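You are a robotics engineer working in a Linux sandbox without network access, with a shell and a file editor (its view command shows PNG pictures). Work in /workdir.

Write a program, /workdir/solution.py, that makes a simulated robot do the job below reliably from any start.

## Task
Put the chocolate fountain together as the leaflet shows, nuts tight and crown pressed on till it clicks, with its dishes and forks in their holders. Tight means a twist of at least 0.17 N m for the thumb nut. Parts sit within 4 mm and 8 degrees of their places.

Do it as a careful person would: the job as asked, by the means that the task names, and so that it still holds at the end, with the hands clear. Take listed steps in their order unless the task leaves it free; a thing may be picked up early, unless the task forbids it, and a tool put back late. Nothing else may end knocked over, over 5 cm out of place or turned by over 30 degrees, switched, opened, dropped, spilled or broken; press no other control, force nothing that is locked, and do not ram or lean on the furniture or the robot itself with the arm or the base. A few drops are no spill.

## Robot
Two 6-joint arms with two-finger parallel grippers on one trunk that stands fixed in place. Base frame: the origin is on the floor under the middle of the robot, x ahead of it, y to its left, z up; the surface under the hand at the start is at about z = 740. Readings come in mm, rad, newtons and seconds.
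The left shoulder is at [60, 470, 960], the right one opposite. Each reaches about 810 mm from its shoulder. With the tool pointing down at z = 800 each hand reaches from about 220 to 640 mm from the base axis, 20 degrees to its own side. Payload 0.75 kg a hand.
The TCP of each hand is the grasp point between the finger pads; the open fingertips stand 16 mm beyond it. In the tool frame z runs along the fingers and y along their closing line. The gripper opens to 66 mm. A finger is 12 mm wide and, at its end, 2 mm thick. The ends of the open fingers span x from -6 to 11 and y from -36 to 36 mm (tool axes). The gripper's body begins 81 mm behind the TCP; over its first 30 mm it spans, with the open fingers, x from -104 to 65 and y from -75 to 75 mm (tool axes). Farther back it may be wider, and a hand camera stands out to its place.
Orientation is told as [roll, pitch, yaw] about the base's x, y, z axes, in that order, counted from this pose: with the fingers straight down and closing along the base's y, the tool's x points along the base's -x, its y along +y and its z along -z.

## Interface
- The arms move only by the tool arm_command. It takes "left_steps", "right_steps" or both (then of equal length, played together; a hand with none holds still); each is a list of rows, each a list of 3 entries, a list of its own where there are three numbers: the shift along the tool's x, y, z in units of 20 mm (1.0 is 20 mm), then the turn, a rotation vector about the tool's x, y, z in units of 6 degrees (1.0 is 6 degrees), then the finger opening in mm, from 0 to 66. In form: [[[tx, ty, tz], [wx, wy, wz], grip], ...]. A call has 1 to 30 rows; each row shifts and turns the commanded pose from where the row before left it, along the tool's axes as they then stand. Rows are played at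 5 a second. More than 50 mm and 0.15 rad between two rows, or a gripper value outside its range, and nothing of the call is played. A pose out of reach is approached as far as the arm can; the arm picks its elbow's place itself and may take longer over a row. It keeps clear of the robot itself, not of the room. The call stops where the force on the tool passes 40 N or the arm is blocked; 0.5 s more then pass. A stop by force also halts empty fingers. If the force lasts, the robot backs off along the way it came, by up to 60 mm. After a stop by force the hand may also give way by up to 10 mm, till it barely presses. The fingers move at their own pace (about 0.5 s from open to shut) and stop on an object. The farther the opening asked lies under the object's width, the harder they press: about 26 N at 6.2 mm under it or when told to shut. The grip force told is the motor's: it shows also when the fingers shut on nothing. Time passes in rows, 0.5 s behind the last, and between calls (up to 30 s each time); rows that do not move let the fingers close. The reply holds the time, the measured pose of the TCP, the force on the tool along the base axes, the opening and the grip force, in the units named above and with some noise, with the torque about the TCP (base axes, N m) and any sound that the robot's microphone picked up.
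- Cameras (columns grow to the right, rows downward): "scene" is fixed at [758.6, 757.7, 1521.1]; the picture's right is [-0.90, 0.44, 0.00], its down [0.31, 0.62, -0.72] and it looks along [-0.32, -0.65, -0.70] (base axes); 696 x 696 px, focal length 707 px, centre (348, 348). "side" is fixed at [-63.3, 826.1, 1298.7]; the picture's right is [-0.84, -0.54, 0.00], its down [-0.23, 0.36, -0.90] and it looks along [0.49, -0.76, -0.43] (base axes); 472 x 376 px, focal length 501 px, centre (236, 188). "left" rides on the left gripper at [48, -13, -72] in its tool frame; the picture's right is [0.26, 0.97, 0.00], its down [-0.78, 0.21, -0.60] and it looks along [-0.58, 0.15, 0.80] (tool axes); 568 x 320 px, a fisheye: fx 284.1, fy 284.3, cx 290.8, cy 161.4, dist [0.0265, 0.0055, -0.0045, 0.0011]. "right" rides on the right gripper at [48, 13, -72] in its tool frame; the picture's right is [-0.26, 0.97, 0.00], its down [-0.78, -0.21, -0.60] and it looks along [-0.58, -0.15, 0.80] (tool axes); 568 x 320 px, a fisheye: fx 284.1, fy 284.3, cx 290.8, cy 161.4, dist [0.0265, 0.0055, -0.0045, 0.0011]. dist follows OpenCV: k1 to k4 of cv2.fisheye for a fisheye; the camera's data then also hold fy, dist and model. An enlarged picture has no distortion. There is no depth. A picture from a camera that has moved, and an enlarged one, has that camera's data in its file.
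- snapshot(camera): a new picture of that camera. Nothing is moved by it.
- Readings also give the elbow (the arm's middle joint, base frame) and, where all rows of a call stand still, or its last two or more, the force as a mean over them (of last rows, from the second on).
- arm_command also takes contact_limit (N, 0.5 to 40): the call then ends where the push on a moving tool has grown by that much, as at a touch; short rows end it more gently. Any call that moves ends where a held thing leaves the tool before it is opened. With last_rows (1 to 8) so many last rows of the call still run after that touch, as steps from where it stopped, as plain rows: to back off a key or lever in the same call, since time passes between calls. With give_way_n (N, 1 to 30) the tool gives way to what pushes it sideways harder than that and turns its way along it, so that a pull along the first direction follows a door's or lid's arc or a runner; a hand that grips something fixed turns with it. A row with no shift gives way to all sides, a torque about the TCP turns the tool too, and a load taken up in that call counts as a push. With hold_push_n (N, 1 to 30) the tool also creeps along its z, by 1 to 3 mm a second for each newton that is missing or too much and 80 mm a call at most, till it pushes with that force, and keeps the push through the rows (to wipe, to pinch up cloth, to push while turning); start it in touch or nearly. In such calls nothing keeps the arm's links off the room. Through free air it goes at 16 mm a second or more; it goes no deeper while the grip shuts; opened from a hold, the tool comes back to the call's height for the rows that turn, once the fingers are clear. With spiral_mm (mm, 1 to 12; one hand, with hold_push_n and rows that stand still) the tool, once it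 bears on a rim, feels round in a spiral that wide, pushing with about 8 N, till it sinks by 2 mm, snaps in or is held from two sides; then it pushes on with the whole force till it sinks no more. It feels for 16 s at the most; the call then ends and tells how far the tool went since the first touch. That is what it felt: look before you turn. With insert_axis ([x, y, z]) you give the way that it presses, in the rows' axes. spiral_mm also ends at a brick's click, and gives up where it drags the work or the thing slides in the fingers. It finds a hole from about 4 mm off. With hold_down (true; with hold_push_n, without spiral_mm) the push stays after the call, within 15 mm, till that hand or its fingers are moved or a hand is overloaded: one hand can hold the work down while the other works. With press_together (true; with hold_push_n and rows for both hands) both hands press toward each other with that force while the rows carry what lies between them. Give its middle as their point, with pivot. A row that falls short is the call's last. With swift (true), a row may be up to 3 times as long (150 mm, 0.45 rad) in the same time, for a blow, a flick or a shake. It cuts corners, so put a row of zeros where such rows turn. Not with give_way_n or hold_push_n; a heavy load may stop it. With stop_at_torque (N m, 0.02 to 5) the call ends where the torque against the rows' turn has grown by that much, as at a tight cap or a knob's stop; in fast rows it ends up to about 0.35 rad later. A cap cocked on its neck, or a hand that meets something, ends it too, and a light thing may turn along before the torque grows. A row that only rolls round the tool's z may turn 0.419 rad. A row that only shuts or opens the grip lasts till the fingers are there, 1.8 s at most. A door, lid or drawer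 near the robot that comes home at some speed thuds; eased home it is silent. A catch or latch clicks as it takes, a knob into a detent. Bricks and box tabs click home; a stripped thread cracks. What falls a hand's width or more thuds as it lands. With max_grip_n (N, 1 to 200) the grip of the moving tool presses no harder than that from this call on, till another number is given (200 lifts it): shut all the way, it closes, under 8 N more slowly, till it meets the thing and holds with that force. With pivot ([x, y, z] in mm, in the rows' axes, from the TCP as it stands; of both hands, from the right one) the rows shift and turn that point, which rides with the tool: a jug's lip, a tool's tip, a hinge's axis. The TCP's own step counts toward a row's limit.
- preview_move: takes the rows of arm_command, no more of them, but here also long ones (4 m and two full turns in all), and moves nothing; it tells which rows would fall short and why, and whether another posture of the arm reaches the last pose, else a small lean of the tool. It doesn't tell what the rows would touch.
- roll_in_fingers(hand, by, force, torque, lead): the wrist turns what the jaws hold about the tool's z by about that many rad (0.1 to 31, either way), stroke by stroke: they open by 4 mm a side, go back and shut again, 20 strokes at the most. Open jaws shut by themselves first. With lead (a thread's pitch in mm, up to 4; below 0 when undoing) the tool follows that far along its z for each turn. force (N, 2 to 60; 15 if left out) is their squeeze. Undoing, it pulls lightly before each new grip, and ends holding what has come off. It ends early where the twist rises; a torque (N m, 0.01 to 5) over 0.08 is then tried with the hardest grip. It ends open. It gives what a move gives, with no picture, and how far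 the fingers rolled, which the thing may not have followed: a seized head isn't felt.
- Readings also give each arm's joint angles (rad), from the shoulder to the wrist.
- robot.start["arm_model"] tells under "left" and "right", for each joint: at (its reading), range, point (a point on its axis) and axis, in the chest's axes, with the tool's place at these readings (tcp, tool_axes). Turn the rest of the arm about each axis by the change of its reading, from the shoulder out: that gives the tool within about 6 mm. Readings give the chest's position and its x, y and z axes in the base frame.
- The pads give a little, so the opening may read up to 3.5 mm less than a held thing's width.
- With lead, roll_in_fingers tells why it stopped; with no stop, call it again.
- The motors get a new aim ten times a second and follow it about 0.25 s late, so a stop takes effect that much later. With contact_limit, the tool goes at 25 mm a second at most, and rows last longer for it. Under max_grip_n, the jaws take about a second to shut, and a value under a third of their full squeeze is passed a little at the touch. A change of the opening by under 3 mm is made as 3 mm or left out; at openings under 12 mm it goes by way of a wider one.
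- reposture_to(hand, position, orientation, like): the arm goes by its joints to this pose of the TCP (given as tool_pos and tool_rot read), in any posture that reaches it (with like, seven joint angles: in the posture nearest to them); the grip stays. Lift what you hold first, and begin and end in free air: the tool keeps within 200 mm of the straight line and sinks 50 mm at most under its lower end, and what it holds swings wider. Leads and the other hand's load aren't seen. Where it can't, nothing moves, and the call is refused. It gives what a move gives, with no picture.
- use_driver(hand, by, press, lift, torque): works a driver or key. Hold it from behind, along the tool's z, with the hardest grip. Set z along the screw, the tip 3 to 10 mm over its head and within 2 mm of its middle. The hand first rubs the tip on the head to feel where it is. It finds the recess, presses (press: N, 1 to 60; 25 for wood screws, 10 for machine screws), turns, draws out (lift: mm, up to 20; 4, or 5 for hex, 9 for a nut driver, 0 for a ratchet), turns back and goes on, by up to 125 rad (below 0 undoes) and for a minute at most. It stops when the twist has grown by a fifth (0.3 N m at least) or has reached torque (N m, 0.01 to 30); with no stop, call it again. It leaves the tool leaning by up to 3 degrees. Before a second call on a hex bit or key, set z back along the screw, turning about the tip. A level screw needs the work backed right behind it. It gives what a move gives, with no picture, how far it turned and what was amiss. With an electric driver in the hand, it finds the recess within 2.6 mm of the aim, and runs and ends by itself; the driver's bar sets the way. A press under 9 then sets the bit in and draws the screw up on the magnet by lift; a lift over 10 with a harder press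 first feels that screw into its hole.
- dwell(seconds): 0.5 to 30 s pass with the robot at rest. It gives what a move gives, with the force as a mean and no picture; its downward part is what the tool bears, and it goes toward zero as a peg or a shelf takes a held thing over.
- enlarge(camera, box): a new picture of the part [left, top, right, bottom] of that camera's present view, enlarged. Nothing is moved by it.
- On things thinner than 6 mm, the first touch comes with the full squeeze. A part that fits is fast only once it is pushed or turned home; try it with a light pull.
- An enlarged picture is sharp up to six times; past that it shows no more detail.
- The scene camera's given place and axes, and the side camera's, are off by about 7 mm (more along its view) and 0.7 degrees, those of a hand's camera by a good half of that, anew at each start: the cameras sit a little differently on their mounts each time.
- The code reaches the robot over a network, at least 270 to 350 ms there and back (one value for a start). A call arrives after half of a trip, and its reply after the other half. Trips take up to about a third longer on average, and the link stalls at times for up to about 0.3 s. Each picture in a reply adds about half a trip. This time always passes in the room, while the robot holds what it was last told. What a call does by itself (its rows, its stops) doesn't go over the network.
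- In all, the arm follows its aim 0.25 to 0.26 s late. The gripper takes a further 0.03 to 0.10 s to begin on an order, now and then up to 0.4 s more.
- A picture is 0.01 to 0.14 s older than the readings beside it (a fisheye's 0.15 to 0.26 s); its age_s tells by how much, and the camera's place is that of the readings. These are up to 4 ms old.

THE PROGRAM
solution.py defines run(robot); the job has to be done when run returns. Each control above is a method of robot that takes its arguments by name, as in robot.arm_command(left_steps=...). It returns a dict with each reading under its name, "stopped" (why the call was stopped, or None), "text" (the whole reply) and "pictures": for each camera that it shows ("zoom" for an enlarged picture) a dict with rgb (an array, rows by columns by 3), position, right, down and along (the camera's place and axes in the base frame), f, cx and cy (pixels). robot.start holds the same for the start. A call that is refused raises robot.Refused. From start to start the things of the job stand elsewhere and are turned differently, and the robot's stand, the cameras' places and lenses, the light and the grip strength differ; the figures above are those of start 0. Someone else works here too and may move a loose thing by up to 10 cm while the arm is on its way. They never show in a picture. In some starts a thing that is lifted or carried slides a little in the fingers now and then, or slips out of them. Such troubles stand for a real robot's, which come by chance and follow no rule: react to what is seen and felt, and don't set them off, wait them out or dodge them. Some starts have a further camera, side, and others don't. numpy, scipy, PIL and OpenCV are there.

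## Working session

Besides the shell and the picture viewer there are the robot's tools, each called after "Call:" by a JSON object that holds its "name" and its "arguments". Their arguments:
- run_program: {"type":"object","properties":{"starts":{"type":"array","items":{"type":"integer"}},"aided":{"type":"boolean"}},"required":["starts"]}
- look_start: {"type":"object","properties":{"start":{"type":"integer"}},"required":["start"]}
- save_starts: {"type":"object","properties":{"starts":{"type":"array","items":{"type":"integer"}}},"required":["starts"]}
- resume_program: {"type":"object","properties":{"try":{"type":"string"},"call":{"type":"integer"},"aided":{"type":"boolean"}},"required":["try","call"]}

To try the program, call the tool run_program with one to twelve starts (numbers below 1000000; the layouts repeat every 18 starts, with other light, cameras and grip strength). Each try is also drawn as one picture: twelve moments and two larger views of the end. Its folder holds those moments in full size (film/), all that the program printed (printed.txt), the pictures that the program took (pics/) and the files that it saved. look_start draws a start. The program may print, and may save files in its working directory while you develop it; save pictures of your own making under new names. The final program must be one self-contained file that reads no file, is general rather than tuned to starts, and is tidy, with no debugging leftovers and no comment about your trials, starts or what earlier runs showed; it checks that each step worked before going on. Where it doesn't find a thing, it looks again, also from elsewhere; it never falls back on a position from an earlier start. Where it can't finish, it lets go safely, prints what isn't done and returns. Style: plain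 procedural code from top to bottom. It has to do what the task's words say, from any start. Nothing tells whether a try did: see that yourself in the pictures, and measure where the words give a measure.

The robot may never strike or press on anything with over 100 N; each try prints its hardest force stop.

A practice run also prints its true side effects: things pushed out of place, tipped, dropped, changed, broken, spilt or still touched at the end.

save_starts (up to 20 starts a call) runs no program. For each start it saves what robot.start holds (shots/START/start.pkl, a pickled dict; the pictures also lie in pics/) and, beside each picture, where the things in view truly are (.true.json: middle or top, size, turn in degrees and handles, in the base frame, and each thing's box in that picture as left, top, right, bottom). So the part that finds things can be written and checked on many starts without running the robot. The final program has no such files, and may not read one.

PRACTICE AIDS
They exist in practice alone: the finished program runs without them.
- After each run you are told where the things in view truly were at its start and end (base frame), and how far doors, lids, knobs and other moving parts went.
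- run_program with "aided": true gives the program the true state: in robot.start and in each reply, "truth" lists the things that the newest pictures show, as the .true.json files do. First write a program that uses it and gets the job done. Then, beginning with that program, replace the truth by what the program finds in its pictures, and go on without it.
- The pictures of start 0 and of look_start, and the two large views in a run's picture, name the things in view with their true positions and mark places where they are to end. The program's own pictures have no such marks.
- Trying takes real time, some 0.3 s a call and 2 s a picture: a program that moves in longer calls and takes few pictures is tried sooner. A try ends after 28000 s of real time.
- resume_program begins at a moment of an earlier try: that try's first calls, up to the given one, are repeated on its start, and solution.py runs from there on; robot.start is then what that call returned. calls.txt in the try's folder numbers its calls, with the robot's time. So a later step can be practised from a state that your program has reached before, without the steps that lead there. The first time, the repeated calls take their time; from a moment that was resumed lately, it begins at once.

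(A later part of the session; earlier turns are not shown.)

```bash
cd /workdir && cat src/40_arms.py src/45_room.py src/50_moves.py
```

```text
# ---------------------------------------------------------------- the arms' geometry

HANDS = ("left", "right")
OTHER = {"left": "right", "right": "left"}
SIDE = {"left": 1, "right": -1}
SHOULDER = {hand: np.array([60.0, 470 * SIDE[hand], 960]) for hand in HANDS}
UPPER_ARM, FOREARM, HAND_LENGTH, KINK = 305.9, 300.1, 199.45, 0.196
JOINT_RANGE = np.array([[-1.6, -1.7, 0.55, -2.85, 0.28, -2.85], [1.6, 1.15, 2.85, 2.85, 2.05, 2.85]])
ERROR_SPREAD = np.array([12, 12, 5, 0.005, 0.005, 0.02] + [0.005, 0.006, 0.006, 0.035, 0.035, 0.035]
                        + [0.0007, 0.001, 0.008, 0.008] + [0.4, 0.4, 0.4, 0.008, 0.008, 0.008])

arms = {}


def links(hand, q):
    """Points on the six joints' axes, those axes, and the tool's pose."""
    waist = turn(EZ * q[0])
    fore = waist @ turn(EY * (q[1] + q[2]))
    rolled = fore @ turn(EZ * q[3])
    R = rolled @ turn(EY * q[4]) @ turn(EZ * q[5])
    elbow = SHOULDER[hand] + waist @ turn(EY * (q[1] + KINK))[:, 2] * UPPER_ARM
    wrist = elbow + fore[:, 2] * FOREARM
    return (np.array([SHOULDER[hand], SHOULDER[hand], elbow, wrist, wrist, wrist]),
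            np.array([EZ, waist[:, 1], waist[:, 1], fore[:, 2], rolled[:, 1], R[:, 2]]), frame(wrist + R[:, 2] * HAND_LENGTH, R))


def joint_rates(hand, q, about):
    """Shift of a point on the hand and the hand's turn per radian of each joint: 6 x 6."""
    points, axes, _ = links(hand, q)
    return np.vstack([np.cross(axes, about - points).T, axes.T])


def wrist_angles(q, R):
    W = (turn(EZ * q[0]) @ turn(EY * (q[1] + q[2]))).T @ R
    return np.array([np.arctan2(W[1, 2], W[0, 2]), np.arccos(np.clip(W[2, 2], -1, 1)), np.arctan2(W[2, 1], -W[2, 0])])


def motor_angles(hand, M):
    """The joint angles for a tool pose as the motors read it; out of reach the arm is stretched toward it."""
    w = M[:3, 3] - M[:3, 2] * HAND_LENGTH - SHOULDER[hand]
    d, slope = norm(w), np.arctan2(np.hypot(w[0], w[1]), w[2])
    upper = slope - np.arccos(np.clip((UPPER_ARM ** 2 + d * d - FOREARM ** 2) / (2 * UPPER_ARM * d), -1, 1))
    fore = slope + np.arccos(np.clip((FOREARM ** 2 + d * d - UPPER_ARM ** 2) / (2 * FOREARM * d), -1, 1))
    q = np.array([np.arctan2(w[1], w[0]), upper - KINK, fore - upper + KINK])
    return np.append(q, wrist_angles(q, M[:3, :3]))


def within_range(q):
    return np.min(np.minimum(q - JOINT_RANGE[0], JOINT_RANGE[1] - q))


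def gravity_torques(hand, q):
    """Roughly what the arm's weight puts on each joint, in N m."""
    points, axes, M = links(hand, q)
    loads = ((1, 8, (points[1] + points[2]) / 2), (2, 7, (points[2] + points[3]) / 2), (5, 10, carry(M, (-12, 0, -115))))
    return sum(-weight * np.cross(axes, p - points)[:, 2] * (np.arange(6) <= last) for last, weight, p in loads) / 1000


def joint_errors(hand, q):
    """How the joints' offsets and their sag under weight add to what the motors read: 6 x 10."""
    return np.hstack([np.eye(6), np.diag(gravity_torques(hand, q))[:, 1:5]])


def stand_of(hand):
    arm = arms[hand]
    return nudged(arm["stand"], arm["errors"][:6], np.zeros(3))


def true_angles(hand, q):
    return q + joint_errors(hand, q) @ arms[hand]["errors"][6:16]


def true_pose(hand, q):
    """Where the tool truly is, in the fountain's frame, when the motors read q."""
    return stand_of(hand) @ links(hand, true_angles(hand, q))[2]


def angles_for(hand, M):
    """What the motors must read for the tool to be at a pose in the fountain's frame."""
    true = motor_angles(hand, inverse(stand_of(hand)) @ M)
    q = 2 * true - true_angles(hand, true)
    return q + true - true_angles(hand, q)


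def tool_pose(hand):
    return true_pose(hand, arms[hand]["q"])


def mount_of(hand):
    arm = arms[hand]
    return nudged(arm["mount"], arm["errors"][16:], TIP)


def learn_errors(hand, q, camera, about, cov):
    """Take into the arm's errors that its camera was found at a pose, within cov of a shift and a turn about a point."""
    arm = arms[hand]
    stand, tool = stand_of(hand), true_pose(hand, q)
    expected = tool @ mount_of(hand)
    move = camera @ inverse(expected)
    miss = np.append(carry(move, about) - about, turn_of(move[:3, :3]))

    def rigid(R, centre):
        return np.block([[R, np.cross(R.T, about - centre).T], [np.zeros((3, 3)), R]])

    joints = np.kron(np.eye(2), stand[:3, :3]) @ joint_rates(hand, true_angles(hand, q), carry(inverse(stand), about))
    H = np.hstack([rigid(np.eye(3), np.zeros(3)), joints @ joint_errors(hand, q), rigid(tool[:3, :3], carry(tool, TIP))])
    play = joints * [0.0005, 0.001, 0.001, 0.003, 0.003, 0.003]
    S = H @ arm["cov"] @ H.T + cov + play @ play.T
    gain = arm["cov"] @ H.T @ np.linalg.inv(S)
    arm["errors"] = arm["errors"] + gain @ miss
    arm["cov"] = arm["cov"] - gain @ S @ gain.T


# ---------------------------------------------------------------- room to move in

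things = []
SCENERY = np.array([block(0, -100, 0, -20, 0, (194, 489)), block(0, -100, -MAT_THICKNESS, 150, 0, (405, 1500)),
                    block(0, -20, 330, 330, -320, (112, 220)), block(0, -100, 900, 0, -900, (900, 150))])
ROBOT_BODY = np.array([block(0, 0, 850, -40, 0, (216, 900))] + [block(135, 0, 870, *SHOULDER[hand][:2]) for hand in HANDS])


def surface_points(pieces, step=9):
    points = []
    for corners in pieces:
        for a, b, c in corners[ConvexHull(corners).simplices]:
            n = int(max(norm(b - a), norm(c - a), norm(c - b)) / step * 2) + 1
            points += [a + (b - a) * i / n + (c - a) * j / n for i in range(n + 1) for j in range(n + 1 - i)]
    points = np.vstack(list(pieces) + [points])
    return np.vstack(list(pieces) + [points[np.unique(np.round(points / step), axis=0, return_index=True)[1]]])


FINGER_POINTS = surface_points(finger_pieces(1e-3), 6)
BODY_POINTS = {hand: surface_points(body_pieces(hand), 13) for hand in HANDS}


def hand_points(hand, opening):
    return np.vstack([FINGER_POINTS + np.sign(FINGER_POINTS[:, 1:2]) * EY * opening / 2, BODY_POINTS[hand]])


def thing_points(thing):
    """Points on the outside of a thing, in its own frame."""
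    a = np.arange(20)[:, None] * np.pi / 10
    around = np.hstack([np.cos(a), np.sin(a)])
    return np.vstack([np.column_stack([around * r + np.sign(around) * (hx, hy) + (x, y), z + 0 * a])
                      for x, y, hx, hy, r, _, z0, z1, _ in SHAPES[thing["name"]]["bulk"]
                      for z in np.linspace(z0, z1, int((z1 - z0) / 25) + 2)])


def bulk_of(thing, pose=None):
    pose = thing["pose"] if pose is None else pose
    bulk = SHAPES[thing["name"]]["bulk"].copy()
    if lean_of(pose) > 15 * RAD:
        return np.array([block(r + hy, p[2] - r - hy, p[2] + r, *p[:2]) for x, y, _, hy, r, _, z0, z1, _ in bulk
                         for p in carry(pose, [(x, y, z) for z in np.linspace(z0, z1, int((z1 - z0) / 10) + 2)])])
    middles = carry(pose, np.column_stack([bulk[:, :2], bulk[:, 7]]))
    bulk[:, :2], bulk[:, 8] = middles[:, :2], yaw_of(pose)
    bulk[:, 6:8] += middles[:, 2:] - bulk[:, 7:8]
    return bulk


def arm_line(hand, q):
    """Points along the upper arm and the forearm."""
    points = carry(stand_of(hand), links(hand, q)[0][1:4])
    return np.vstack([np.linspace(points[0], points[1], 6)[2:], np.linspace(points[1], points[2], 9)[1:]])


def obstacles(hand, skip=(), other_arm=True):
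    """The blocks that a hand has to keep clear of."""
    platform = [block(0, -100, 85, stand_of(hand)[0, 3] - 40, 0, (200, 900))]
    blocks = [SCENERY, platform] + [bulk_of(t) for t in things if not any(t is s for s in list(skip) + [arms[hand]["holds"]])]
    if other_arm:
        other = OTHER[hand]
        balls = [(p, 55) for p in arm_line(other, arms[other]["q"])]
        balls += [(carry(tool_pose(other), p), r) for p, r in (((0, 0, -25), 55), ((0, -40, -96), 55), ((0, 40, -96), 55),
                                                               ((-85, 0, -118), 50), ((50, 0, -82), 30), ((-10, 0, -160), 55))]
        blocks.append([block(r, p[2] - r, p[2] + r, *p[:2]) for p, r in balls])
    return np.vstack(blocks)


def distances(P, blocks):
    """From each point to each block; below zero inside."""
    x, y, hx, hy, r, hollow, z0, z1, yaw = blocks.T
    dx, dy, z = P[:, :1] - x, P[:, 1:2] - y, P[:, 2:]
    u, v = np.abs(dx * np.cos(yaw) + dy * np.sin(yaw)) - hx, np.abs(dy * np.cos(yaw) - dx * np.sin(yaw)) - hy
    d = np.hypot(np.maximum(u, 0), np.maximum(v, 0)) + np.minimum(np.maximum(u, v), 0)
    side, up = np.maximum(d - r, hollow - d), np.maximum(z - z1, z0 - z)
    return np.hypot(np.maximum(side, 0), np.maximum(up, 0)) + np.minimum(np.maximum(side, up), 0)


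def gap(P, blocks, most=60):
    """The least distance between some points and some blocks, up to most."""
    middle = (P.min(0) + P.max(0)) / 2
    near = distances(middle[None], blocks)[0] < norm(P - middle, axis=1).max() + most
    return min(most, distances(P, blocks[near]).min()) if near.any() else most


def clearance(hand, q, points, blocks):
    """How far the arm, with some points that ride on its tool, is from the blocks and from where the robot guards its body."""
    return min(gap(carry(true_pose(hand, q), points), blocks), gap(arm_line(hand, q), blocks, 100) - 40,
               gap(carry(links(hand, q)[2], points), ROBOT_BODY) - 3)


def leg(hand, a, b, level):
    """Joint angles from a to b: straight through the joints, or so that a held thing only turns about the vertical."""
    count = int(np.max(np.abs(b - a) * [20, 20, 15, 8, 9, 8])) + 1
    path = np.linspace(a, b, count + 1)
    if not level:
        return path[1:]
    A, B = links(hand, a)[2], links(hand, b)[2]
    heading = yaw_of(B @ inverse(A))
    for angle in (heading, heading - np.sign(heading) * 2 * np.pi):
        count = max(count, int(abs(angle) * 9) + 1)
        path, tipped = np.linspace(a, b, count + 1), turned(B, -EZ * angle)
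        for q, t in zip(path, np.linspace(0, 1, count + 1)):
            q[3:] = wrist_angles(q, turn(EZ * angle * t) @ blend(A, tipped, t)[:3, :3])
        if path[:, 4].min() > 0.2 and np.abs(path[:, 3:]).max() < 2.95 and np.abs(np.diff(path, axis=0)).max() < 0.5:
            return path[1:]
    return None


def drawn_back(hand, q, up, back):
    """The same attitude with the wrist raised and drawn toward the shoulder."""
    M = links(hand, q)[2]
    wrist = M[:3, 3] - M[:3, 2] * HAND_LENGTH - SHOULDER[hand]
    height = min(wrist[2] + up, 400)
    out = np.clip(norm(wrist[:2]) - back, 200, np.sqrt(580 ** 2 - height ** 2))
    return motor_angles(hand, shifted(M, np.append(unit(wrist[:2]) * out, height) - wrist))


def route(hand, start, goal, points, blocks, level):
    """A path of joint angles that keeps clear of the blocks, or None."""
    ends = [(true_pose(hand, q)[:3, 3], clearance(hand, q, points, blocks) - 3) for q in (start, goal)]
    known = {}

    def free(q):
        p = true_pose(hand, q)[:3, 3]
        return clearance(hand, q, points, blocks) > min([28] + [room + 0.15 * norm(p - end) for end, room in ends])

    def clear_leg(a, b):
        key = a.tobytes() + b.tobytes()
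        if key not in known:
            path = leg(hand, a, b, level)
            known[key] = path if path is not None and all(free(q) for q in path[::-1]) else None
        return known[key]

    def ways_out(q):
        detours = [drawn_back(hand, q, up, back) for up in (0, 70, 150, 260) for back in (0, 90, 200) if up or back]
        return [q] + [d for d in detours if within_range(d) > -0.05]

    def length(stops):
        return sum(norm((b - a) * [2, 2, 1.5, 0.5, 0.7, 0.4]) for a, b in zip(stops, stops[1:]))

    for stops in sorted(([start, a, b, goal] for a in ways_out(start) for b in ways_out(goal)), key=length):
        legs = [(a, b) for a, b in zip(stops, stops[1:]) if a is not b]
        if all(clear_leg(*pair) is not None for pair in legs[:1] + legs[:0:-1]):
            return np.vstack([clear_leg(*pair) for pair in legs])
    return None


# ---------------------------------------------------------------- moving

class Trouble(Exception):
    """A step did not work out."""


link = {"heard": ""}
PARKED = {hand: np.array([0.25 * SIDE[hand], -0.45, 1.85, 0, 1.5, 0]) for hand in HANDS}


def read(reply):
    for hand, arm in arms.items():
        roll, pitch, yaw = reply[hand + "_tool_rot"]
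        arm["q"] = motor_angles(hand, frame(reply[hand + "_tool_pos"], turn(EZ * yaw) @ turn(EY * pitch) @ turn(EX * roll) @ DOWN))
        arm["width"] = reply[hand + "_width"]
        if arm["holds"] is not None:
            arm["holds"]["pose"] = tool_pose(hand) @ arm["holds"]["in hand"]
    link["reply"] = reply
    link["heard"] += str(reply.get("heard", ""))
    return reply


def reposture(hand, q):
    """Go by the joints to an aim that is then known exactly."""
    M = links(hand, q)[2]
    angles = Rotation.from_matrix(M[:3, :3] @ DOWN).as_euler("xyz")
    read(link["robot"].reposture_to(hand=hand, position=M[:3, 3].tolist(), orientation=angles.tolist()))
    arms[hand]["aim"] = q


def send(hand, aims, grip=None):
    """Play a row for each aim, given as motor angles; rows that are too long are split."""
    arm = arms[hand]
    grip = float(arm["grip"] if grip is None else np.clip(grip, 0, 66))
    rows, here = [], links(hand, arm["aim"])[2]
    for q in aims:
        goal, start = links(hand, q)[2], here
        step = inverse(start) @ goal
        count = int(max(norm(step[:3, 3]) / 49, norm(turn_of(step[:3, :3])) / 0.147)) + 1
        for k in range(count):
            there = blend(start, goal, (k + 1) / count)
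            step, here = inverse(here) @ there, there
            rows.append([(step[:3, 3] / 20).tolist(), (turn_of(step[:3, :3]) / (6 * RAD)).tolist(), grip])
    arm["aim"], arm["grip"] = np.array(aims[-1]), grip
    for k in range(0, len(rows), 30):
        reply = read(link["robot"].arm_command(**{hand + "_steps": rows[k:k + 30]}))
        if reply["stopped"] or "out of reach" in reply["text"]:
            arm["aim"] = arm["q"] + lag(hand, arm["q"], 0)
            raise Trouble("the %s arm was %s" % (hand, reply["stopped"] or "out of reach"))


def lag(hand, q, way):
    """How far the aim must lead each joint against sag and friction when it turns one way (1), the other (-1) or rests."""
    arm = arms[hand]
    load = np.ones(6)
    load[1] = 0.1 + 0.9 * gravity_torques(hand, q)[1] / 8
    return (arm["sag"] + way * arm["rub"]) * load


def follow(hand, path, grip=None, free=True, rest=True):
    """Make the joints pass through a path and rest at its end. A free move also teaches their sag and friction."""
    arm = arms[hand]
    ways = np.clip(np.diff(np.vstack([arm["q"], path]), axis=0) / [0.0006, 0.0012, 0.0015, 0.002, 0.002, 0.002], -1, 1)
    aims = [q + lag(hand, q, way) for q, way in zip(path, ways)]
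    send(hand, aims + [aims[-1], path[-1] + lag(hand, path[-1], 0)] * rest, grip)
    miss = np.clip(path[-1] - arm["q"], -0.012, 0.012)
    if free:
        moving = np.abs(ways[-1]) > 0.99
        arm["sag"] += miss * np.where(moving, 0.4, [0.4, 0, 0.3, 0.4, 0.4, 0.4])
        arm["rub"][1:3] = np.maximum(arm["rub"] + 0.4 * miss * ways[-1] * moving, 0.003)[1:3]


def miss_of(hand, M, point):
    """How far a point that rides on the tool is from where it would be with the tool at M, and by what angle."""
    here = tool_pose(hand)
    return carry(here, point) - carry(M, point), norm(turn_of(here[:3, :3] @ M[:3, :3].T))


def settle(hand, M, slack=0.7, point=TIP, tries=5):
    """Correct the arm's trailing until the tool is at a pose."""
    q = angles_for(hand, M)
    for _ in range(tries):
        off, angle = miss_of(hand, M, point)
        if norm(off * [1, 1, 0.6]) < slack and angle < slack * 0.6 * RAD:
            break
        follow(hand, [q])


def straight(hand, M, step=12.0, start=None):
    """The joint angles along a straight line of the tool, slowing at its end."""
    start = tool_pose(hand) if start is None else start
    count = int(max(norm(M[:3, 3] - start[:3, 3]), 200 * norm(turn_of(M[:3, :3] @ start[:3, :3].T))) / step) + 1
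    return [angles_for(hand, blend(start, M, t)) for t in list((np.arange(count) + 0.7) / count) + [1]]


def glide(hand, M, step=12.0, grip=None, free=True):
    follow(hand, straight(hand, M, step), grip, free)


def riding_points(hand, opening=None):
    arm = arms[hand]
    points = hand_points(hand, arm["width"] if opening is None else opening)
    return points if arm["holds"] is None else np.vstack([points, carry(arm["holds"]["in hand"], thing_points(arm["holds"]))])


def travel(hand, q, grip=None):
    """Go to some joint angles on a free route, with a held thing kept level and the other arm out of the way."""
    arm = arms[hand]
    if q is not PARKED[hand]:
        park(OTHER[hand])
    points, blocks = riding_points(hand, max(arm["width"], grip or 0)), obstacles(hand)
    path = route(hand, arm["q"], q, points, blocks, arm["holds"] is not None) if clearance(hand, q, points, blocks) > 0 else None
    if path is None:
        raise Trouble("there is no free way for the %s arm" % hand)
    path = np.vstack([arm["q"], path])
    eased = [0.7 * path[0] + 0.3 * path[1]] + list(path[1:-1]) + [0.3 * path[-2] + 0.7 * path[-1], 0.07 * path[-2] + 0.93 * path[-1], q]
    follow(hand, eased, grip)
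    if norm(miss_of(hand, true_pose(hand, q), TIP)[0]) > 20:
        raise Trouble("the %s arm did not get to its goal" % hand)


def park(hand):
    if norm(arms[hand]["q"] - PARKED[hand]) > 0.2:
        travel(hand, PARKED[hand])
        reposture(hand, arms[hand]["aim"])


def grip_at(hand, opening):
    """Move only the fingers; gives the width at which they come to rest."""
    send(hand, [arms[hand]["aim"]], opening)
    return arms[hand]["width"]
```

```bash
cd /workdir && cat src/60_seeing.py src/65_finding.py
```

```text
# ---------------------------------------------------------------- looking

cameras = {}
BODY_SHAPES = {hand: make_shape((-15, 0, -125), 130, hulls=[hull(p) for p in body_pieces(hand)]) for hand in HANDS}
LINK_SHAPE = make_shape((0, 0, 150), 200, cones=lathe([(0, -40), (42, -40), (42, 330), (0, 330)]))


def arm_screens(hand, own):
    """The parts of an arm that may be in the way of a camera; for its own camera only the fingers."""
    tool, wide = tool_pose(hand), np.array([1.04, 1.01, 1.0])
    pieces = [hull(np.vstack([p * wide + d for d in np.vstack([np.eye(3), -np.eye(3)]) * (0.5 if own else 2)]))
              for p in finger_pieces(arms[hand]["width"])]
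    screens = [(make_shape((0, 0, -35), 100, hulls=pieces), tool)]
    if not own:
        points = carry(stand_of(hand), links(hand, arms[hand]["q"])[0][1:4])
        screens += [(LINK_SHAPE, frame(a, turn(swing(EZ, b - a)))) for a, b in zip(points, points[1:])]
        screens.append((BODY_SHAPES[hand], tool))
    return screens


def thing_screens(*skip):
    return [(SHAPES[t["name"]], t["pose"]) for t in things if not any(t is s for s in skip)]


def lens_of(name):
    """A camera's whole view as it stands now, without a new picture."""
    pose = tool_pose(name) @ mount_of(name) if name in HANDS else cameras[name]["pose"]
    return dict(cameras[name], pose=pose, name=name, screens=[s for hand in HANDS for s in arm_screens(hand, hand == name)])


def look(name, points=None):
    """A new picture of a camera, enlarged to hold some points; None if they are out of its view."""
    lens = lens_of(name)
    if points is None:
        picture = link["robot"].snapshot(camera=name)["pictures"][name]
    else:
        size = np.array(lens["rgb"].shape[1::-1])
        ahead = unit(points - lens["pose"][:3, 3]) @ lens["pose"][:3, 2] > 0.55
        uv = project(lens, points[ahead])
        if not in_picture(lens, uv).any():
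            return None
        low, high = np.clip(uv.min(0) - 6, 0, size), np.clip(uv.max(0) + 6, 0, size)
        box = np.round(np.append(low, high)).astype(int).tolist()
        picture = link["robot"].enlarge(camera=name, box=box)["pictures"]["zoom"]
    return dict(make_view(picture), pose=lens["pose"], name=name, screens=lens["screens"])


def around(p, r):
    return np.asarray(p, float) + r * np.vstack([np.eye(3), -np.eye(3), unit(np.array(np.meshgrid(*[(-1, 1)] * 3)).reshape(3, -1).T)])


def extent(thing, margin, pose=None):
    P = carry(thing["pose"] if pose is None else pose, thing_points(thing))
    return np.vstack([P + d for d in around((0, 0, 0), margin)[:6]])


def fixed_parts(skip=None):
    return [(SHAPES[t["name"]], t["pose"]) for t in things if t.get("landmark") and t is not skip]


def loose_screens():
    return [(SHAPES[t["name"]], t["pose"]) for t in things if not t.get("landmark")]


def find_camera(view, doubt):
    """Correct a view's pose from the fountain's fixed parts in it; doubt (mm) is how far off they may appear."""
    eye, axes, parts = view["pose"][:3, 3], view["pose"][:3, :3], fixed_parts()
    far = norm(eye - SHAPES["base"]["middle"])
    starts = [np.eye(4)]
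    if doubt > 4:
        step = max(doubt / 12, 2) / far
        moves = move_grid(*[(as_turn(axes[:, k]), doubt / far, step) for k in (0, 1)], (as_turn(axes[:, 2]), doubt / 400, 1.5 * RAD))
        scores = vote(view, *parts[0], moves, eye, step * far, loose_screens())
        starts = [nudged(np.eye(4), move, eye) for move in best_moves(moves, scores, 3, 8, far)]
    reaches = [r for r in (8, 6, 4, 3, 2, 1.2, 0.8) if r <= max(doubt, 2)]
    fits = [fit(parts, start, [view], [doubt] * 3 + [doubt / 300] * 3, reaches=reaches, screens=loose_screens(), prior=np.eye(4)) for start in starts]
    best = max(fits, key=lambda f: f["found"])
    if best["found"] < 0.4 or best["count"] < 40:
        return None
    view["pose"] = inverse(best["pose"]) @ view["pose"]
    view["screens"] = [(shape, inverse(best["pose"]) @ pose) for shape, pose in view["screens"]]
    return best


def calibrate_mount(hand):
    """Find where a hand's camera sits from the outlines of the open fingers."""
    arm, shape = arms[hand], fingers_shape(arms[hand]["width"])
    view = dict(look(hand, carry(tool_pose(hand), around((3, 0, 0), 50))), pose=arm["mount"], screens=[])
    fine, tried = move_grid(*[(as_shift(e), 3, 1.5) for e in np.eye(3)]), []
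    for coarse in move_grid(*[(as_shift(e), 12, 6) for e in np.eye(3)]):
        scores = vote(view, shape, frame(coarse[:3]), fine, TIP, 1.5)
        tried.append((scores.max(), coarse[:3] + fine[scores.argmax(), :3]))
    fits = [fit([(shape, np.eye(4))], frame(shift), [view], [5] * 3 + [0.6 * RAD] * 3, about=arm["mount"][:3, 3],
                reaches=(2, 1.5, 1, 0.6, 0.4, 0.3), prior=np.eye(4)) for _, shift in sorted(tried, key=lambda t: -t[0])[:4]]
    best = max(fits, key=lambda f: f["found"])
    if best["found"] > 0.75:
        arm["mount"] = inverse(best["pose"]) @ arm["mount"]
    return best["found"] > 0.75


def red_spot(view):
    """The middle of the motor housing, taken as the largest red patch."""
    rgb = cv2.GaussianBlur(view["rgb"], (0, 0), 1.5).astype(float)
    red = (rgb[..., 0] > 1.7 * rgb[..., 1:].max(2)) & (rgb[..., 0] > 45)
    count, _, stats, middles = cv2.connectedComponentsWithStats(red.astype(np.uint8))
    if count < 2:
        return None
    k = 1 + stats[1:, 4].argmax()
    p = at_height(view, middles[k], 52)
    return p if stats[k, 4] > 8000 * px_per_mm(view, p) ** 2 else None


def move_origin(M):
    """Make the pose M the origin of the frame that everything is told in."""
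    for arm in arms.values():
        arm["stand"] = inverse(M) @ arm["stand"]
    for item in list(cameras.values()) + [t for t in things if t["name"] != "base" and not t.get("done")]:
        item["pose"] = inverse(M) @ item["pose"]


def search_base(view, p):
    """The likeliest pose of the fountain's base near a point."""
    moves, tried = move_grid((as_shift(EX), 32, 4), (as_shift(EY), 32, 4), (as_turn(EZ), 3 * RAD, 1.5 * RAD)), []
    for yaw in np.arange(-42, 43, 7) * RAD:
        pose = upright(p * [1, 1, 0], yaw)
        scores = vote(view, SHAPES["base"], pose, moves, p, 4, [(SHAPES[t["name"]], pose @ t["pose"]) for t in things if t.get("done")])
        tried.append((scores.max(), nudged(pose, moves[scores.argmax()], p)))
    return max(tried, key=lambda t: t[0])[1]


def find_base(name):
    """Put the origin under the fountain's base, as one camera shows it."""
    p = red_spot(look(name))
    view = None if p is None else look(name, around(p, 230))
    if view is not None:
        move_origin(search_base(view, p))
    return view is not None


def tints(view):
    """Redness, blueness and lightness of each pixel, on a log scale."""
    red, green, blue = np.moveaxis(np.log(cv2.GaussianBlur(view["rgb"], (0, 0), 1.0) + np.float32(4)), 2, 0)
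    return np.dstack([red - green, blue - green, green])


def note_mat(view):
    """Keep the mat's colour as a camera shows it round the base."""
    P = move_grid((EX, 170, 10), (EY, 260, 10))
    uv = project(view, P[~hidden_in(view, P, view["screens"] + fixed_parts())])
    cameras[view["name"]].setdefault("mat", np.median(pixels(tints(view), uv[in_picture(view, uv)]), axis=0))


def calibrate_fixed(name):
    view = look(name, np.vstack([extent(t, 25) for t in things if t.get("landmark")]))
    if view is not None and find_camera(view, 35):
        cameras[name].update(pose=view["pose"], known=True)
        note_mat(view)


def calibrate_hand(hand, doubt):
    """Learn the arm's errors from a look at the fountain's fixed parts; gives the view if that worked."""
    view = look(hand, np.vstack([extent(t, 0) for t in things if t.get("landmark")]))
    best = None if view is None else find_camera(view, doubt)
    if best:
        learn_errors(hand, arms[hand]["q"], view["pose"], SHAPES["base"]["middle"], 0.5 * best["cov"])
        note_mat(view)
    return view if best else None


def gaze(hand, at, heading, tilt, far, roll=0.0):
    """The joint angles that put a point into the free upper part of the hand camera's picture."""
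    R = tool_axes(heading, tilt) @ turn(EZ * roll)
    mount = arms[hand]["mount"]
    return angles_for(hand, frame(at - R @ (mount[:3, 3] + far * unit(mount[:3, 2] - 0.33 * mount[:3, 1])), R))


def views_of(points, hands=()):
    """Pictures of some points from the fixed cameras and from some hands."""
    views = [look(name, points) for name in cameras if cameras[name].get("known") or name in hands]
    return [view for view in views if view is not None]


def follow_base():
    """Keep the origin under the fountain's base, which may have been pushed."""
    base = named("base")[0]
    views = views_of(extent(base, 30))
    for attempt in range(3):
        near = np.zeros(3) if attempt < 2 else red_spot(look(views[0]["name"]))
        start = np.eye(4) if attempt == 0 or near is None else search_base(views[0], near)
        screens = [(SHAPES[t["name"]], start @ t["pose"] if t.get("done") else t["pose"]) for t in things if t is not base]
        best = fit([(SHAPES["base"], np.eye(4))], start, views, [3, 3, 0.01, 1e-4, 1e-4, 2 * RAD], reaches=(6, 4, 3, 2, 1.2, 0.8), screens=screens)
        say("BASE %.2f" % best["found"], best["count"], ptxt(best["pose"]))
        if best["found"] > 0.4:
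            return move_origin(best["pose"])
    raise Trouble("the fountain's base is not to be seen")


def get_bearings(robot):
    """Find the fountain's base, and from it the true poses of the cameras and the hands."""
    link["robot"] = robot
    to_mat = frame((0, 0, -740 - MAT_THICKNESS))
    for hand in HANDS:
        arms[hand] = {"stand": to_mat, "errors": np.zeros(len(ERROR_SPREAD)), "cov": np.diag(ERROR_SPREAD ** 2), "grip": 66.0, "holds": None,
                      "sag": np.array([0, -0.026, -0.012, 0, 0, 0]), "rub": np.array([0.003, 0.021, 0.011, 0.003, 0.003, 0.003])}
    read(robot.start)
    for name, picture in robot.start["pictures"].items():
        cameras[name] = make_view(picture)
        cameras[name]["pose"] = to_mat @ cameras[name]["pose"]
        if name in HANDS:
            arms[name]["mount"] = inverse(tool_pose(name)) @ cameras[name]["pose"]
    for hand in HANDS:
        reposture(hand, PARKED[hand])
    fixed = [name for name in cameras if name not in HANDS]
    if not any(find_base(name) for name in fixed):
        raise Trouble("the fountain's base is not to be seen")
    things.extend({"name": name, "pose": frame(p), "landmark": True} for name, p in (("base", (0, 0, 0)), ("rack", RACK)))
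    things.extend({"name": "fork" if hole in RACK_HOLES else "auger", "pose": frame(RACK + (*hole, 0))} for hole in RACK_HOLES + [AUGER_HOLE])
    for name in fixed:
        calibrate_fixed(name)
    for hand in HANDS:
        side, doubt, mounted = SIDE[hand], 40, False
        for heading, tilt, far, roll in ((-25, 20, 400, 0), (-75, 10, 360, 0), (-40, 35, 380, 70), (-60, 32, 370, -50)):
            travel(hand, gaze(hand, np.array([0, 30.0 * side, 30]), side * heading * RAD, tilt * RAD, far, side * roll * RAD), 66)
            mounted = mounted or calibrate_mount(hand)
            if mounted and calibrate_hand(hand, doubt):
                doubt = 15
        if doubt > 15:
            raise Trouble("the %s hand's camera does not find the base" % hand)
    park("right")


# ---------------------------------------------------------------- finding the loose things

LOOSE = {"bowl": 1, "tower": 1, "large tier": 1, "medium tier": 1, "small tier": 1, "dish": 2, "crown": 1, "nut": 2}
TWOFOLD = ("bowl", "tower")
SLENDER = {"auger": 3 * RAD, "fork": 8 * RAD}
MAT_EDGE = -214


def named(name):
    return [t for t in things if t["name"] == name]


def across(far):
    return [(as_shift(EX), far), (as_shift(EY), far)]


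def seek(views, thing, pose, axes, spread, grain=2.0, about=None, tries=3, shape=None):
    """Search some views for a thing near a pose, along some moves given with their extents, and fit it."""
    shape, screens = shape or SHAPES[thing["name"]], thing_screens(thing)
    about = carry(pose, shape["middle"]) if about is None else about
    moves = move_grid(*[(move, far, grain / (1 if move[:3].any() else shape["size"])) for move, far in axes])
    scores = sum(vote(view, shape, pose, moves, about, grain, screens) for view in views)
    starts = [nudged(pose, move, about) for move in best_moves(moves, scores, tries, 1.9 * grain, shape["size"])] or [pose]
    finest = max([0.5] + [1.2 / px_per_mm(view, about) for view in views])
    fits = [fit([(shape, np.eye(4))], start, views, spread, about=carry(start @ inverse(pose), about), screens=screens, prior=start,
                reaches=np.geomspace(1.5 * grain, finest, 5)) for start in starts]
    return max(fits, key=lambda f: f["found"])


def standing_spread(name):
    return [4, 4, 1.5, 0.6 * RAD, 0.6 * RAD, 4 * RAD if name in TWOFOLD else 1e-4]


def best_yaw(view, thing, pose):
    """Turn a thing so that its holes, flange or flight meet the picture's edges."""
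    shape = SHAPES[thing["name"]]
    marks = dict(shape, rings=shape["rings"][-2:], sides=shape["sides"][:0])
    moves = move_grid((as_shift(EX), 1, 1), (as_shift(EY), 1, 1))
    turns = [turned(pose, EZ * yaw) for yaw in np.arange(90) * (2 if thing["name"] in TWOFOLD else 4) * RAD]
    return max(turns, key=lambda M: vote(view, marks, M, moves, M[:3, 3], 1.5, thing_screens(thing), 90).max())


def is_free(name, p):
    """Whether a thing could stand at a point, on the mat or the table beside it."""
    blocks = np.vstack([bulk_of(t) for t in things])
    blocks[:, 5] = -1e4
    return -250 < p[0] < 174 and abs(p[1]) < 495 and distances(np.array([[p[0], p[1], 3]]), blocks).min() > SHAPES[name]["bulk"][0, 4] - 6


def upright_fits(view, name, centre, radius):
    """Fits of an upright thing at its likeliest places within a radius of a point."""
    shape, screens, places = dict(SHAPES[name], lines=[]), thing_screens(), []
    tile = np.clip(0.08 * norm(view["pose"][:3, 3] - centre), 16, 48) // 4 * 4
    moves = move_grid(*[(*axis, 4) for axis in across(tile)])
    for offset in move_grid((EX, radius - tile, 2 * tile), (EY, radius - tile, 2 * tile)):
        pose = frame((centre + offset) * [1, 1, 0])
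        if -245 - tile < pose[0, 3] < 170 + tile and in_picture(view, project(view, carry(pose, shape["middle"])), -20):
            scores = vote(view, shape, pose, moves, pose[:3, 3], 4, screens, 120)
            places += [(scores[k], pose[:3, 3] + moves[k, :3]) for k in scores.argsort()[-4:]]
    kept, thing = [], {"name": name}
    for _, p in sorted(places, key=lambda place: -place[0]):
        if len(kept) < 3 + LOOSE[name] and all(norm(p - other) > 14 for other in kept) and is_free(name, p):
            kept.append(p)
    fits = [seek([view], thing, frame(p), across(6), standing_spread(name), tries=2, shape=shape) for p in kept]
    if name in TWOFOLD:
        fits = [seek([view], thing, best_yaw(view, thing, f["pose"]), across(2), standing_spread(name), tries=1)
                for f in sorted(fits, key=lambda f: -f["found"])[:2]]
    return fits


def grey_patches(view, skip=None):
    """Masks of the dark grey patches that are about as large as a nut and no part of a known thing."""
    red, blue, light = np.moveaxis(tints(view) - cameras[view["name"]]["mat"], 2, 0)
    grey = ((red > 0.12) & (blue > -0.13) & (light < -0.15) | (light < -1.15)).astype(np.uint8)
    rows, cols = np.nonzero(grey[::3, ::3])
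    behind = at_height(view, 3 * np.column_stack([cols, rows]) + 1, -MAT_THICKNESS)
    own = np.zeros_like(grey[::3, ::3])
    own[rows, cols] = (behind[:, 0] > -256) & ~hidden_in(view, behind, view["screens"] + thing_screens(skip))
    grey *= np.kron(own, np.ones((3, 3), np.uint8))[:len(grey), :len(grey[0])]
    size = 2 * int(2.5 * px_per_mm(view, at_height(view, np.array(grey.shape[::-1]) / 2, 0))) + 1
    grey = cv2.morphologyEx(grey, cv2.MORPH_OPEN, cv2.getStructuringElement(cv2.MORPH_ELLIPSE, (size, size)))
    count, labels, stats, middles = cv2.connectedComponentsWithStats(grey)
    return [labels == k for k in range(1, count) if 150 < stats[k, 4] / px_per_mm(view, at_height(view, middles[k], 0)) ** 2 < 1300]


def overlap(view, patch, points):
    """How well the outline round some points covers a patch, from 0 to 1."""
    inside = cv2.fillConvexPoly(np.zeros(patch.shape, np.uint8), cv2.convexHull(np.round(project(view, points)).astype(np.int32)), 1) > 0
    return np.sum(inside & patch) / np.sum(inside | patch)


def nut_fit(view, nut, patch):
    """The best fit of a nut to a patch: flat, leaning on the mat's edge, or standing on its rim."""
    uv = np.mean(np.nonzero(patch), axis=1)[::-1]
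    x, middle = at_height(view, uv, 3)[0], SHAPES["nut"]["middle"]
    floors = [z for z, possible in ((0, x > MAT_EDGE - 8), (-MAT_THICKNESS, x < MAT_EDGE)) if possible]
    ways = [(np.eye(3), z + 7, 1) for z in floors]
    ways += [(turn(EZ * yaw) @ turn(EY * 90 * RAD), z + 12.2, 10) for z in floors for yaw in np.arange(0, 180, 22.5) * RAD]
    ways += [(turn(-EY * lean * RAD), 1, 10) for lean in (25, 40, 55) if abs(x - MAT_EDGE + 9) < 12]
    fits = [seek([view], nut, frame(at_height(view, uv, z) - R @ middle, R), across(2),
                 [4, 4, 2] + [doubt * RAD] * 3, tries=1) for R, z, doubt in ways]
    for f in fits:
        f["found"] = np.sqrt(f["found"] * overlap(view, patch, carry(f["pose"], thing_points(nut))))
    return max(fits, key=lambda f: f["found"] + 0.04 * (lean_of(f["pose"]) < 10 * RAD))


def missing():
    return [name for name, count in LOOSE.items() if len(named(name)) < count]


def spot(view, centre, radius, least=0.66):
    """Add to the things those missing ones that a view shows clearly near a point."""
    for name in missing():
        if name == "nut":
            fits = [nut_fit(view, {"name": name}, patch) for patch in grey_patches(view)]
        else:
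            fits = upright_fits(view, name, centre, radius)
        for best in sorted(fits, key=lambda f: -f["found"]):
            thing = {"name": name, "pose": best["pose"]}
            shown = in_picture(view, project(view, extent(thing, 0))).mean() > 0.7 and best["count"] > 14
            if name in missing() and best["found"] > least and shown and is_free(name, carry(best["pose"], SHAPES[name]["middle"])):
                things.append(thing)


def vantages():
    """Views of the mat's parts with their middles and radii: from the fixed cameras, then from free hands."""
    corners = np.array([(a, b, 0) for a in (-1, 1) for b in (-1, 1)])
    for name in cameras:
        for x, y, radius in ((-40, 320, 215), (-40, -320, 215), (-150, 0, 170)) if cameras[name].get("known") else ():
            centre = np.array([x, y, 0.0])
            yield look(name, np.vstack([centre + radius * corners + EZ * z for z in (0, 60)])), centre, radius
    for x, y in ((-160, 70), (-150, 330), (40, 350)):
        for hand in HANDS:
            centre = np.array([x, y * SIDE[hand], 0.0])
            out = centre - carry(stand_of(hand), SHOULDER[hand])
            travel(hand, gaze(hand, centre, np.arctan2(out[1], out[0]), np.clip(norm(out[:2]) / 8 - 65, -15, 25) * RAD, 370))
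            yield look(hand, around(centre, 170)), centre, 220


def survey():
    """Look about until all loose things are known."""
    seen = []
    for vantage in vantages() if missing() else ():
        if vantage[0] is not None:
            seen.append(vantage)
            spot(*vantage)
        if not missing():
            return
    for vantage in seen:
        spot(*vantage, 0.55)
```

```bash
cd /workdir && cat src/70_grasps.py src/80_handling.py
```

```text
# ---------------------------------------------------------------- choosing a grasp

PAD, CORNER, BITE = np.array([3.4, 0, 8.0]), np.array([8.04, 0, 15.7]), np.array([3.4, 0, 11.5])
STAND_OFF, RISE, CRAMPED = 70, 50, 100


def pinch(tilt, low, aside=0.0):
    """The tool's pose in a thing's frame: the pads on its axis, or aside of it, and the fingertips down to a height."""
    R = tool_axes(0, tilt * RAD)
    return frame(np.append(EY[:2] * aside - (R @ PAD)[:2], low - (R @ CORNER)[2]), R)


def kind(width, opening, grasps, step=15):
    """How wide a thing is where it is gripped, how far to open for it, its grasps, and their turns about the vertical."""
    return {"width": width, "opening": opening, "grasps": grasps, "yaws": np.arange(0, 360, step) * RAD}


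KINDS = {
    "bowl": kind(2.7, 26, [pinch(tilt, 22.5, side * 93.7) for tilt in (0, 15, 30) for side in (1, -1)]),
    "tower": kind(26.9, 60, [pinch(tilt, 143) for tilt in (35, 45, 55, 25)]),
    "nut": kind(24.4, 36, [pinch(34, 5.5)]),
    "auger": kind(12.7, 40, [pinch(tilt, 174) for tilt in (70, 65, 75, 60)]),
    "large tier": kind(45, 66, [pinch(tilt, 23.5) for tilt in (55, 58, 52)]),
    "medium tier": kind(39, 62, [pinch(tilt, 23.5) for tilt in (50, 55, 45)]),
    "small tier": kind(34, 58, [pinch(tilt, 23.5) for tilt in (50, 55, 45)]),
    "crown": kind(38.5, 62, [pinch(tilt, 15) for tilt in (50, 55, 45)]),
    "dish": kind(51, 66, [pinch(tilt, 15) for tilt in (0, 15, 30)]),
    "fork": kind(11.7, 32, [pinch(45, 130), pinch(58, 130), pinch(65, 144), pinch(70, 144)], 5),
}


def backed(M, by):
    return M @ frame((0, 0, -by))


def awkwardness(hand, M, rise, opening, blocks, body_blocks):
    """A cost of a tool pose with the way in along the fingers and the way up; infinite where a joint or the room runs out."""
    poses = [M, backed(M, STAND_OFF / 2), backed(M, STAND_OFF), shifted(M, EZ * rise / 2), shifted(M, EZ * rise)]
    angles = [angles_for(hand, pose) for pose in poses]
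    margin = min(within_range(q) for q in angles)
    if margin < -0.06:
        return np.inf
    points = hand_points(hand, opening)
    room = min(min(clearance(hand, q, points, blocks), gap(carry(pose, BODY_POINTS[hand]), body_blocks)) for q, pose in zip(angles, poses))
    if room < -1.5:
        return np.inf
    cost = 3 * np.exp(-margin / 0.15) + 4 * np.exp(-room / 8) + 0.25 * abs(angles[0][3]) + 0.15 * abs(angles[0][5])
    return cost + CRAMPED * (margin < 0 or room < 1.5)


def costs_round(hand, thing, pose, grasp, rise, opening):
    """The cost of a grasp of a thing at a pose, for each turn about the vertical."""
    blocks, own = obstacles(hand, [thing], other_arm=False), bulk_of(thing, pose)
    middle = carry(pose, SHAPES[thing["name"]]["middle"])
    poses = [turned(pose @ grasp, EZ * yaw, middle) for yaw in KINDS[thing["name"]]["yaws"]]
    return np.array([awkwardness(hand, M, rise, opening, blocks, own) for M in poses])


def plan_carry(hand, thing, goal, descent):
    """The easiest way for a hand to take an upright thing to a goal: its cost, the grasp and the goal."""
    spec, best = KINDS[thing["name"]], (CRAMPED, None, goal)
    for rank, grasp in enumerate(spec["grasps"]):
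        take = costs_round(hand, thing, thing["pose"], grasp, RISE, spec["opening"]) + 0.12 * rank
        if take.min() >= best[0]:
            continue
        leave = costs_round(hand, thing, goal, grasp, descent, release_opening(thing))
        costs = take + (np.minimum(leave, np.roll(leave, len(leave) // 2)) if thing["name"] in TWOFOLD else leave.min())
        if costs.min() < best[0]:
            best = (costs.min(), upright((0, 0, 0), spec["yaws"][costs.argmin()]) @ grasp, goal)
    return best


def release_opening(thing):
    return min(KINDS[thing["name"]]["width"] + (7 if thing["name"] == "nut" else 15), 66)


def plan_righting(hand, nut, goal):
    """The easiest way to take a tipped nut across its rim and set it down so that it falls flat, upper face up."""
    middle, axis = carry(nut["pose"], SHAPES["nut"]["middle"]), nut["pose"][:3, 2]
    axis = axis * np.sign(axis @ [-0.3, 0, 1])
    lean, best = np.arccos(axis[2]), (CRAMPED, None, goal)
    blocks = obstacles(hand, [nut], other_arm=False)
    for way, tilt, out in itertools.product((1, -1), (28, 20, 14), (0, 3)):
        left = max(lean - (tilt + 36) * RAD, 0)
        down = turned(nut["pose"], unit(np.cross(axis, EZ)) * (lean - left), middle)
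        down = shifted(down, goal[:3, 3] + EZ * (8 * np.cos(left) + 13.2 * np.sin(left)) - middle)
        R = tool_axes(np.arctan2(-way * axis[1], -way * axis[0]), way * tilt * RAD)
        M = frame(middle + out * axis - R @ BITE, R)
        cost = awkwardness(hand, M, RISE, KINDS["nut"]["opening"], blocks, bulk_of(nut)) + 2 * left
        if cost < best[0]:
            cost += costs_round(hand, nut, down, inverse(nut["pose"]) @ M, RISE, release_opening(nut)).min()
            best = min(best, (cost, inverse(nut["pose"]) @ M, down), key=lambda plan: plan[0])
    return best


def is_tipped(thing):
    return lean_of(thing["pose"]) > 15 * RAD


def free_spots(thing):
    """Poses where a thing could be parked: for a fork the empty sockets, else the free places on the mat between the arms."""
    blocks = np.vstack([bulk_of(t) for t in things if t is not thing])
    if thing["name"] in SLENDER:
        spots = [frame((*p, TRAY_TOP)) for p in SOCKETS if thing["name"] == "fork"]
        return [M for M in spots if all(norm((t["pose"] - M)[:2, 3]) > 15 for t in named("fork"))]
    blocks[:, 5], rated = -1e4, []
    for p in move_grid((EX, 180, 20), (EY, 420, 30)):
        P = carry(upright(p, yaw_of(thing["pose"])), thing_points(thing))
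        room = gap(P, blocks, 70)
        if room > 22 and P[:, 0].min() > MAT_EDGE + 18:
            rated.append((norm(p - [-160, 0, 0]) - 4 * room, p))
    spots = []
    for _, p in sorted(rated, key=lambda r: r[0]):
        if len(spots) < 10 and all(norm(p - M[:3, 3]) > 45 for M in spots):
            spots.append(upright(p, yaw_of(thing["pose"])))
    return spots


def plan_direct(candidates, goal, descent):
    """The cost, grasp, goal, hand and thing of the easiest way to get one of some things to a goal."""
    plans = [(*plan_carry(hand, thing, goal, descent), hand, thing) for thing in candidates if not is_tipped(thing) for hand in HANDS]
    return min(plans + [(CRAMPED,)], key=lambda plan: plan[0])


def plan_relay(candidates, goal, descent):
    """The like for a first move to a spot from where a hand can take the thing on to the goal."""
    plans = [(CRAMPED,)]
    for thing in candidates:
        for spot in free_spots(thing):
            if norm((spot - goal)[:3, 3]) < 15 or len(plans) > 4:
                continue
            pose, thing["pose"] = thing["pose"], spot
            onward = plan_direct([thing], goal, descent)[0]
            thing["pose"] = pose
            for hand in HANDS if onward < CRAMPED else ():
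                cost, *way = plan_righting(hand, thing, spot) if is_tipped(thing) else plan_carry(hand, thing, spot, RISE)
                if cost < CRAMPED:
                    plans.append((cost + onward, *way, hand, thing))
    return min(plans, key=lambda plan: plan[0])


# ---------------------------------------------------------------- taking hold

def forget(thing):
    things[:] = [t for t in things if t is not thing]


def accept(thing, best):
    """Take a fit as a thing's pose; a thing that was not found is forgotten, to be looked for anew."""
    if best is None or best["found"] < 0.5 or best["count"] < 15:
        if thing["name"] not in SLENDER:
            forget(thing)
        raise Trouble("the %s is not where it was" % thing["name"])
    thing["pose"] = best["pose"]


def lean_fit(views, thing, start, share=1.0):
    """The best fit of a slender thing that leans in its hole, within a share of its play from a pose."""
    leans = [(as_turn(e), share * SLENDER[thing["name"]]) for e in (EX, EY)]
    return seek(views, thing, start, leans, [1.5, 1.5, 0.7, 2 * RAD, 2 * RAD, 8 * RAD], 1.0, carry(start, EZ * 18), 6)


def find_lean(thing, hands=()):
    """Find how a slender thing leans in its hole."""
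    start = upright(carry(thing["pose"], EZ * 18) - EZ * 18, yaw_of(thing["pose"]))
    views = views_of(extent(thing, 25, start), hands)
    if thing["name"] == "auger":
        start = best_yaw(views[0], thing, start)
    best = lean_fit(views, thing, start)
    for v in views: note("lean", thing, v, best)
    if best["found"] > 0.5 and best["count"] > 15:
        thing["pose"] = best["pose"]


def look_from_above(thing):
    """Find with the nearer hand's camera how a bowl or a tower is turned, or how a nut lies."""
    name, middle = thing["name"], carry(thing["pose"], SHAPES[thing["name"]]["middle"])
    hand = "left" if carry(inverse(stand_of("left")), middle)[1] > 0 else "right"
    out = middle - carry(stand_of(hand), SHOULDER[hand])
    for far in (170, 230, 290) if name == "nut" else (290, 340):
        q = gaze(hand, middle, np.arctan2(out[1], out[0]), np.clip(norm(out[:2]) / 7 - 60, -15, 30) * RAD, far)
        if clearance(hand, q, hand_points(hand, 66), obstacles(hand, other_arm=False)) > 25:
            break
    travel(hand, q, 66)
    view = look(hand, extent(thing, 20))
    if name == "nut":
        fits = [nut_fit(view, thing, patch) for patch in grey_patches(view, thing)]
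        best = min(fits, key=lambda f: norm(carry(f["pose"], SHAPES[name]["middle"]) - middle), default=None)
    else:
        best = seek([view], thing, thing["pose"], across(12), standing_spread(name), shape=dict(SHAPES[name], lines=[]))
        best = seek([view], thing, best_yaw(view, thing, best["pose"]), across(2), standing_spread(name), tries=1)
    if best: note("above", thing, view, best)
    accept(thing, best)


def look_closely(hand, thing, doubt):
    """Find a thing anew with the camera of a hand that is about to take it."""
    view, name = look(hand, extent(thing, doubt)), thing["name"]
    if name in SLENDER:
        best = lean_fit([view], thing, thing["pose"], doubt / 12)
    elif is_tipped(thing):
        best = seek([view], thing, thing["pose"], across(doubt), [3, 3, 1.5] + [4 * RAD] * 3)
    else:
        best = seek([view], thing, thing["pose"], across(doubt) + [(as_turn(EZ), 6 * RAD)] * (name in TWOFOLD), standing_spread(name))
    note("close", thing, view, best)
    accept(thing, best)


def grip_spread(tool, slide, pivot):
    """How a held thing may sit between the pads: it slides and pivots in their plane, and hardly moves otherwise."""
    axes = np.kron(np.eye(2), tool[:3, :3])
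    return axes @ np.diag(np.array([slide, 0.6, slide, 2 * RAD, pivot, 2 * RAD]) ** 2) @ axes.T


def is_holding(hand):
    return arms[hand]["width"] > KINDS[arms[hand]["holds"]["name"]]["width"] - 6


def find_in_hand(hand):
    """Find how the held thing sits between the fingers now; of a fork's swing its own hand sees too little."""
    thing, tool = arms[hand]["holds"], tool_pose(hand)
    view, fits, sure = look(hand, extent(thing, 10)), [], thing["name"] == "fork"
    for slide, pivot in ((4, 0 if sure else 10 * RAD), (12, 24 * RAD)):
        axes = [(as_shift(tool[:3, 0]), slide), (as_shift(tool[:3, 2]), slide), (as_turn(tool[:3, 1]), pivot)]
        if thing["name"] == "bowl":
            axes[:1] = [(as_turn(tool[:3, k]), 6 * RAD) for k in (0, 2)]
        spread = grip_spread(tool, 2, 4 * RAD if pivot else 0.4 * RAD)
        fits.append(seek([view], thing, thing["pose"], axes, spread, 2 + slide // 12, carry(tool, PAD)))
        note("held", thing, view, fits[-1])
        if fits[-1]["found"] > 0.65:
            break
    best = max(fits, key=lambda f: f["found"] + 0.05 * (f is fits[0]))
    if best["found"] < 0.35 or not is_holding(hand):
        raise Trouble("the %s is not seen in the %s hand" % (thing["name"], hand))
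    thing["pose"], thing["in hand"] = best["pose"], inverse(tool) @ best["pose"]


def side_on(camera, tool):
    """How squarely a camera looks at the plane in which a held thing can swing, from 0 to 1."""
    return abs(unit((tool[:2, 3] - camera["pose"][:2, 3])) @ tool[:2, 1])


def find_swing(hand):
    """Find from the fixed cameras how a held fork has swung between the pads; tells whether they show it."""
    fork, tool = arms[hand]["holds"], tool_pose(hand)
    views = [view for view in views_of(extent(fork, 25)) if side_on(view, tool) > 0.45]
    axes = np.kron(np.eye(2), tool[:3, :3])
    spread = axes @ np.diag(np.array([1.2, 1.2, 1.2, 0.3 * RAD, 2 * RAD, 0.3 * RAD]) ** 2) @ axes.T
    moves = [(as_turn(tool[:3, 1]), 9 * RAD), (as_shift(tool[:3, 1]), 2)]
    best = seek(views, fork, fork["pose"], moves, spread, 1.0, carry(tool, PAD), 5) if views else None
    for v in views: note("swing", fork, v, best)
    if best is None or best["found"] < 0.6 or tool[:3, 1] @ best["cov"][3:, 3:] @ tool[:3, 1] > (0.9 * RAD) ** 2:
        return False
    fork["pose"], fork["in hand"] = best["pose"], inverse(tool) @ best["pose"]
    return True


def show_fork(hand):
    """Hold a fork where a fixed camera shows its swing."""
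    fork, fixed = arms[hand]["holds"], [camera for camera in cameras.values() if camera.get("known")]
    for x, y in ((-130, 230), (-170, 90), (-60, 330)):
        if find_swing(hand):
            return
        spot, grasp = frame((x, y * SIDE[hand], 110)), inverse(fork["in hand"])
        tools = [turned(spot, EZ * yaw) @ grasp for yaw in KINDS["fork"]["yaws"]]
        costs = costs_round(hand, fork, spot, grasp, 0, arms[hand]["width"]) - [8 * max(side_on(c, M) for c in fixed) for M in tools]
        if costs.min() < CRAMPED / 2:
            travel(hand, angles_for(hand, tools[costs.argmin()]))


def take(hand, thing, grasp):
    """Close in on a thing while looking at it, grip it and lift it."""
    spec = KINDS[thing["name"]]
    travel(hand, angles_for(hand, backed(thing["pose"] @ grasp, STAND_OFF)), spec["opening"])
    look_closely(hand, thing, 12)
    glide(hand, backed(thing["pose"] @ grasp, 24))
    look_closely(hand, thing, 4)
    M = thing["pose"] @ grasp
    glide(hand, backed(M, 8), 6)
    settle(hand, backed(M, 8), 1.2, tries=2)
    glide(hand, M, 4, free=False)
    settle(hand, M, 2, tries=1)
    width = grip_at(hand, 0)
    say('miss', miss_of(hand, M, TIP)[0], 'width', width)
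    if abs(width - spec["width"] + 1) > 4.5:
        grip_at(hand, spec["opening"])
        raise Trouble("the %s hand has missed the %s" % (hand, thing["name"]))
    thing.update({"in hand": inverse(tool_pose(hand)) @ thing["pose"], "taken from": thing["pose"]})
    arms[hand]["holds"] = thing
    glide(hand, shifted(tool_pose(hand), EZ * RISE), 6, free=False)
    find_in_hand(hand)


def let_go(hand):
    """Open the fingers and draw the hand back along them."""
    thing = arms[hand]["holds"]
    arms[hand]["holds"] = None
    grip_at(hand, release_opening(thing))
    glide(hand, backed(tool_pose(hand), STAND_OFF), 8)
```

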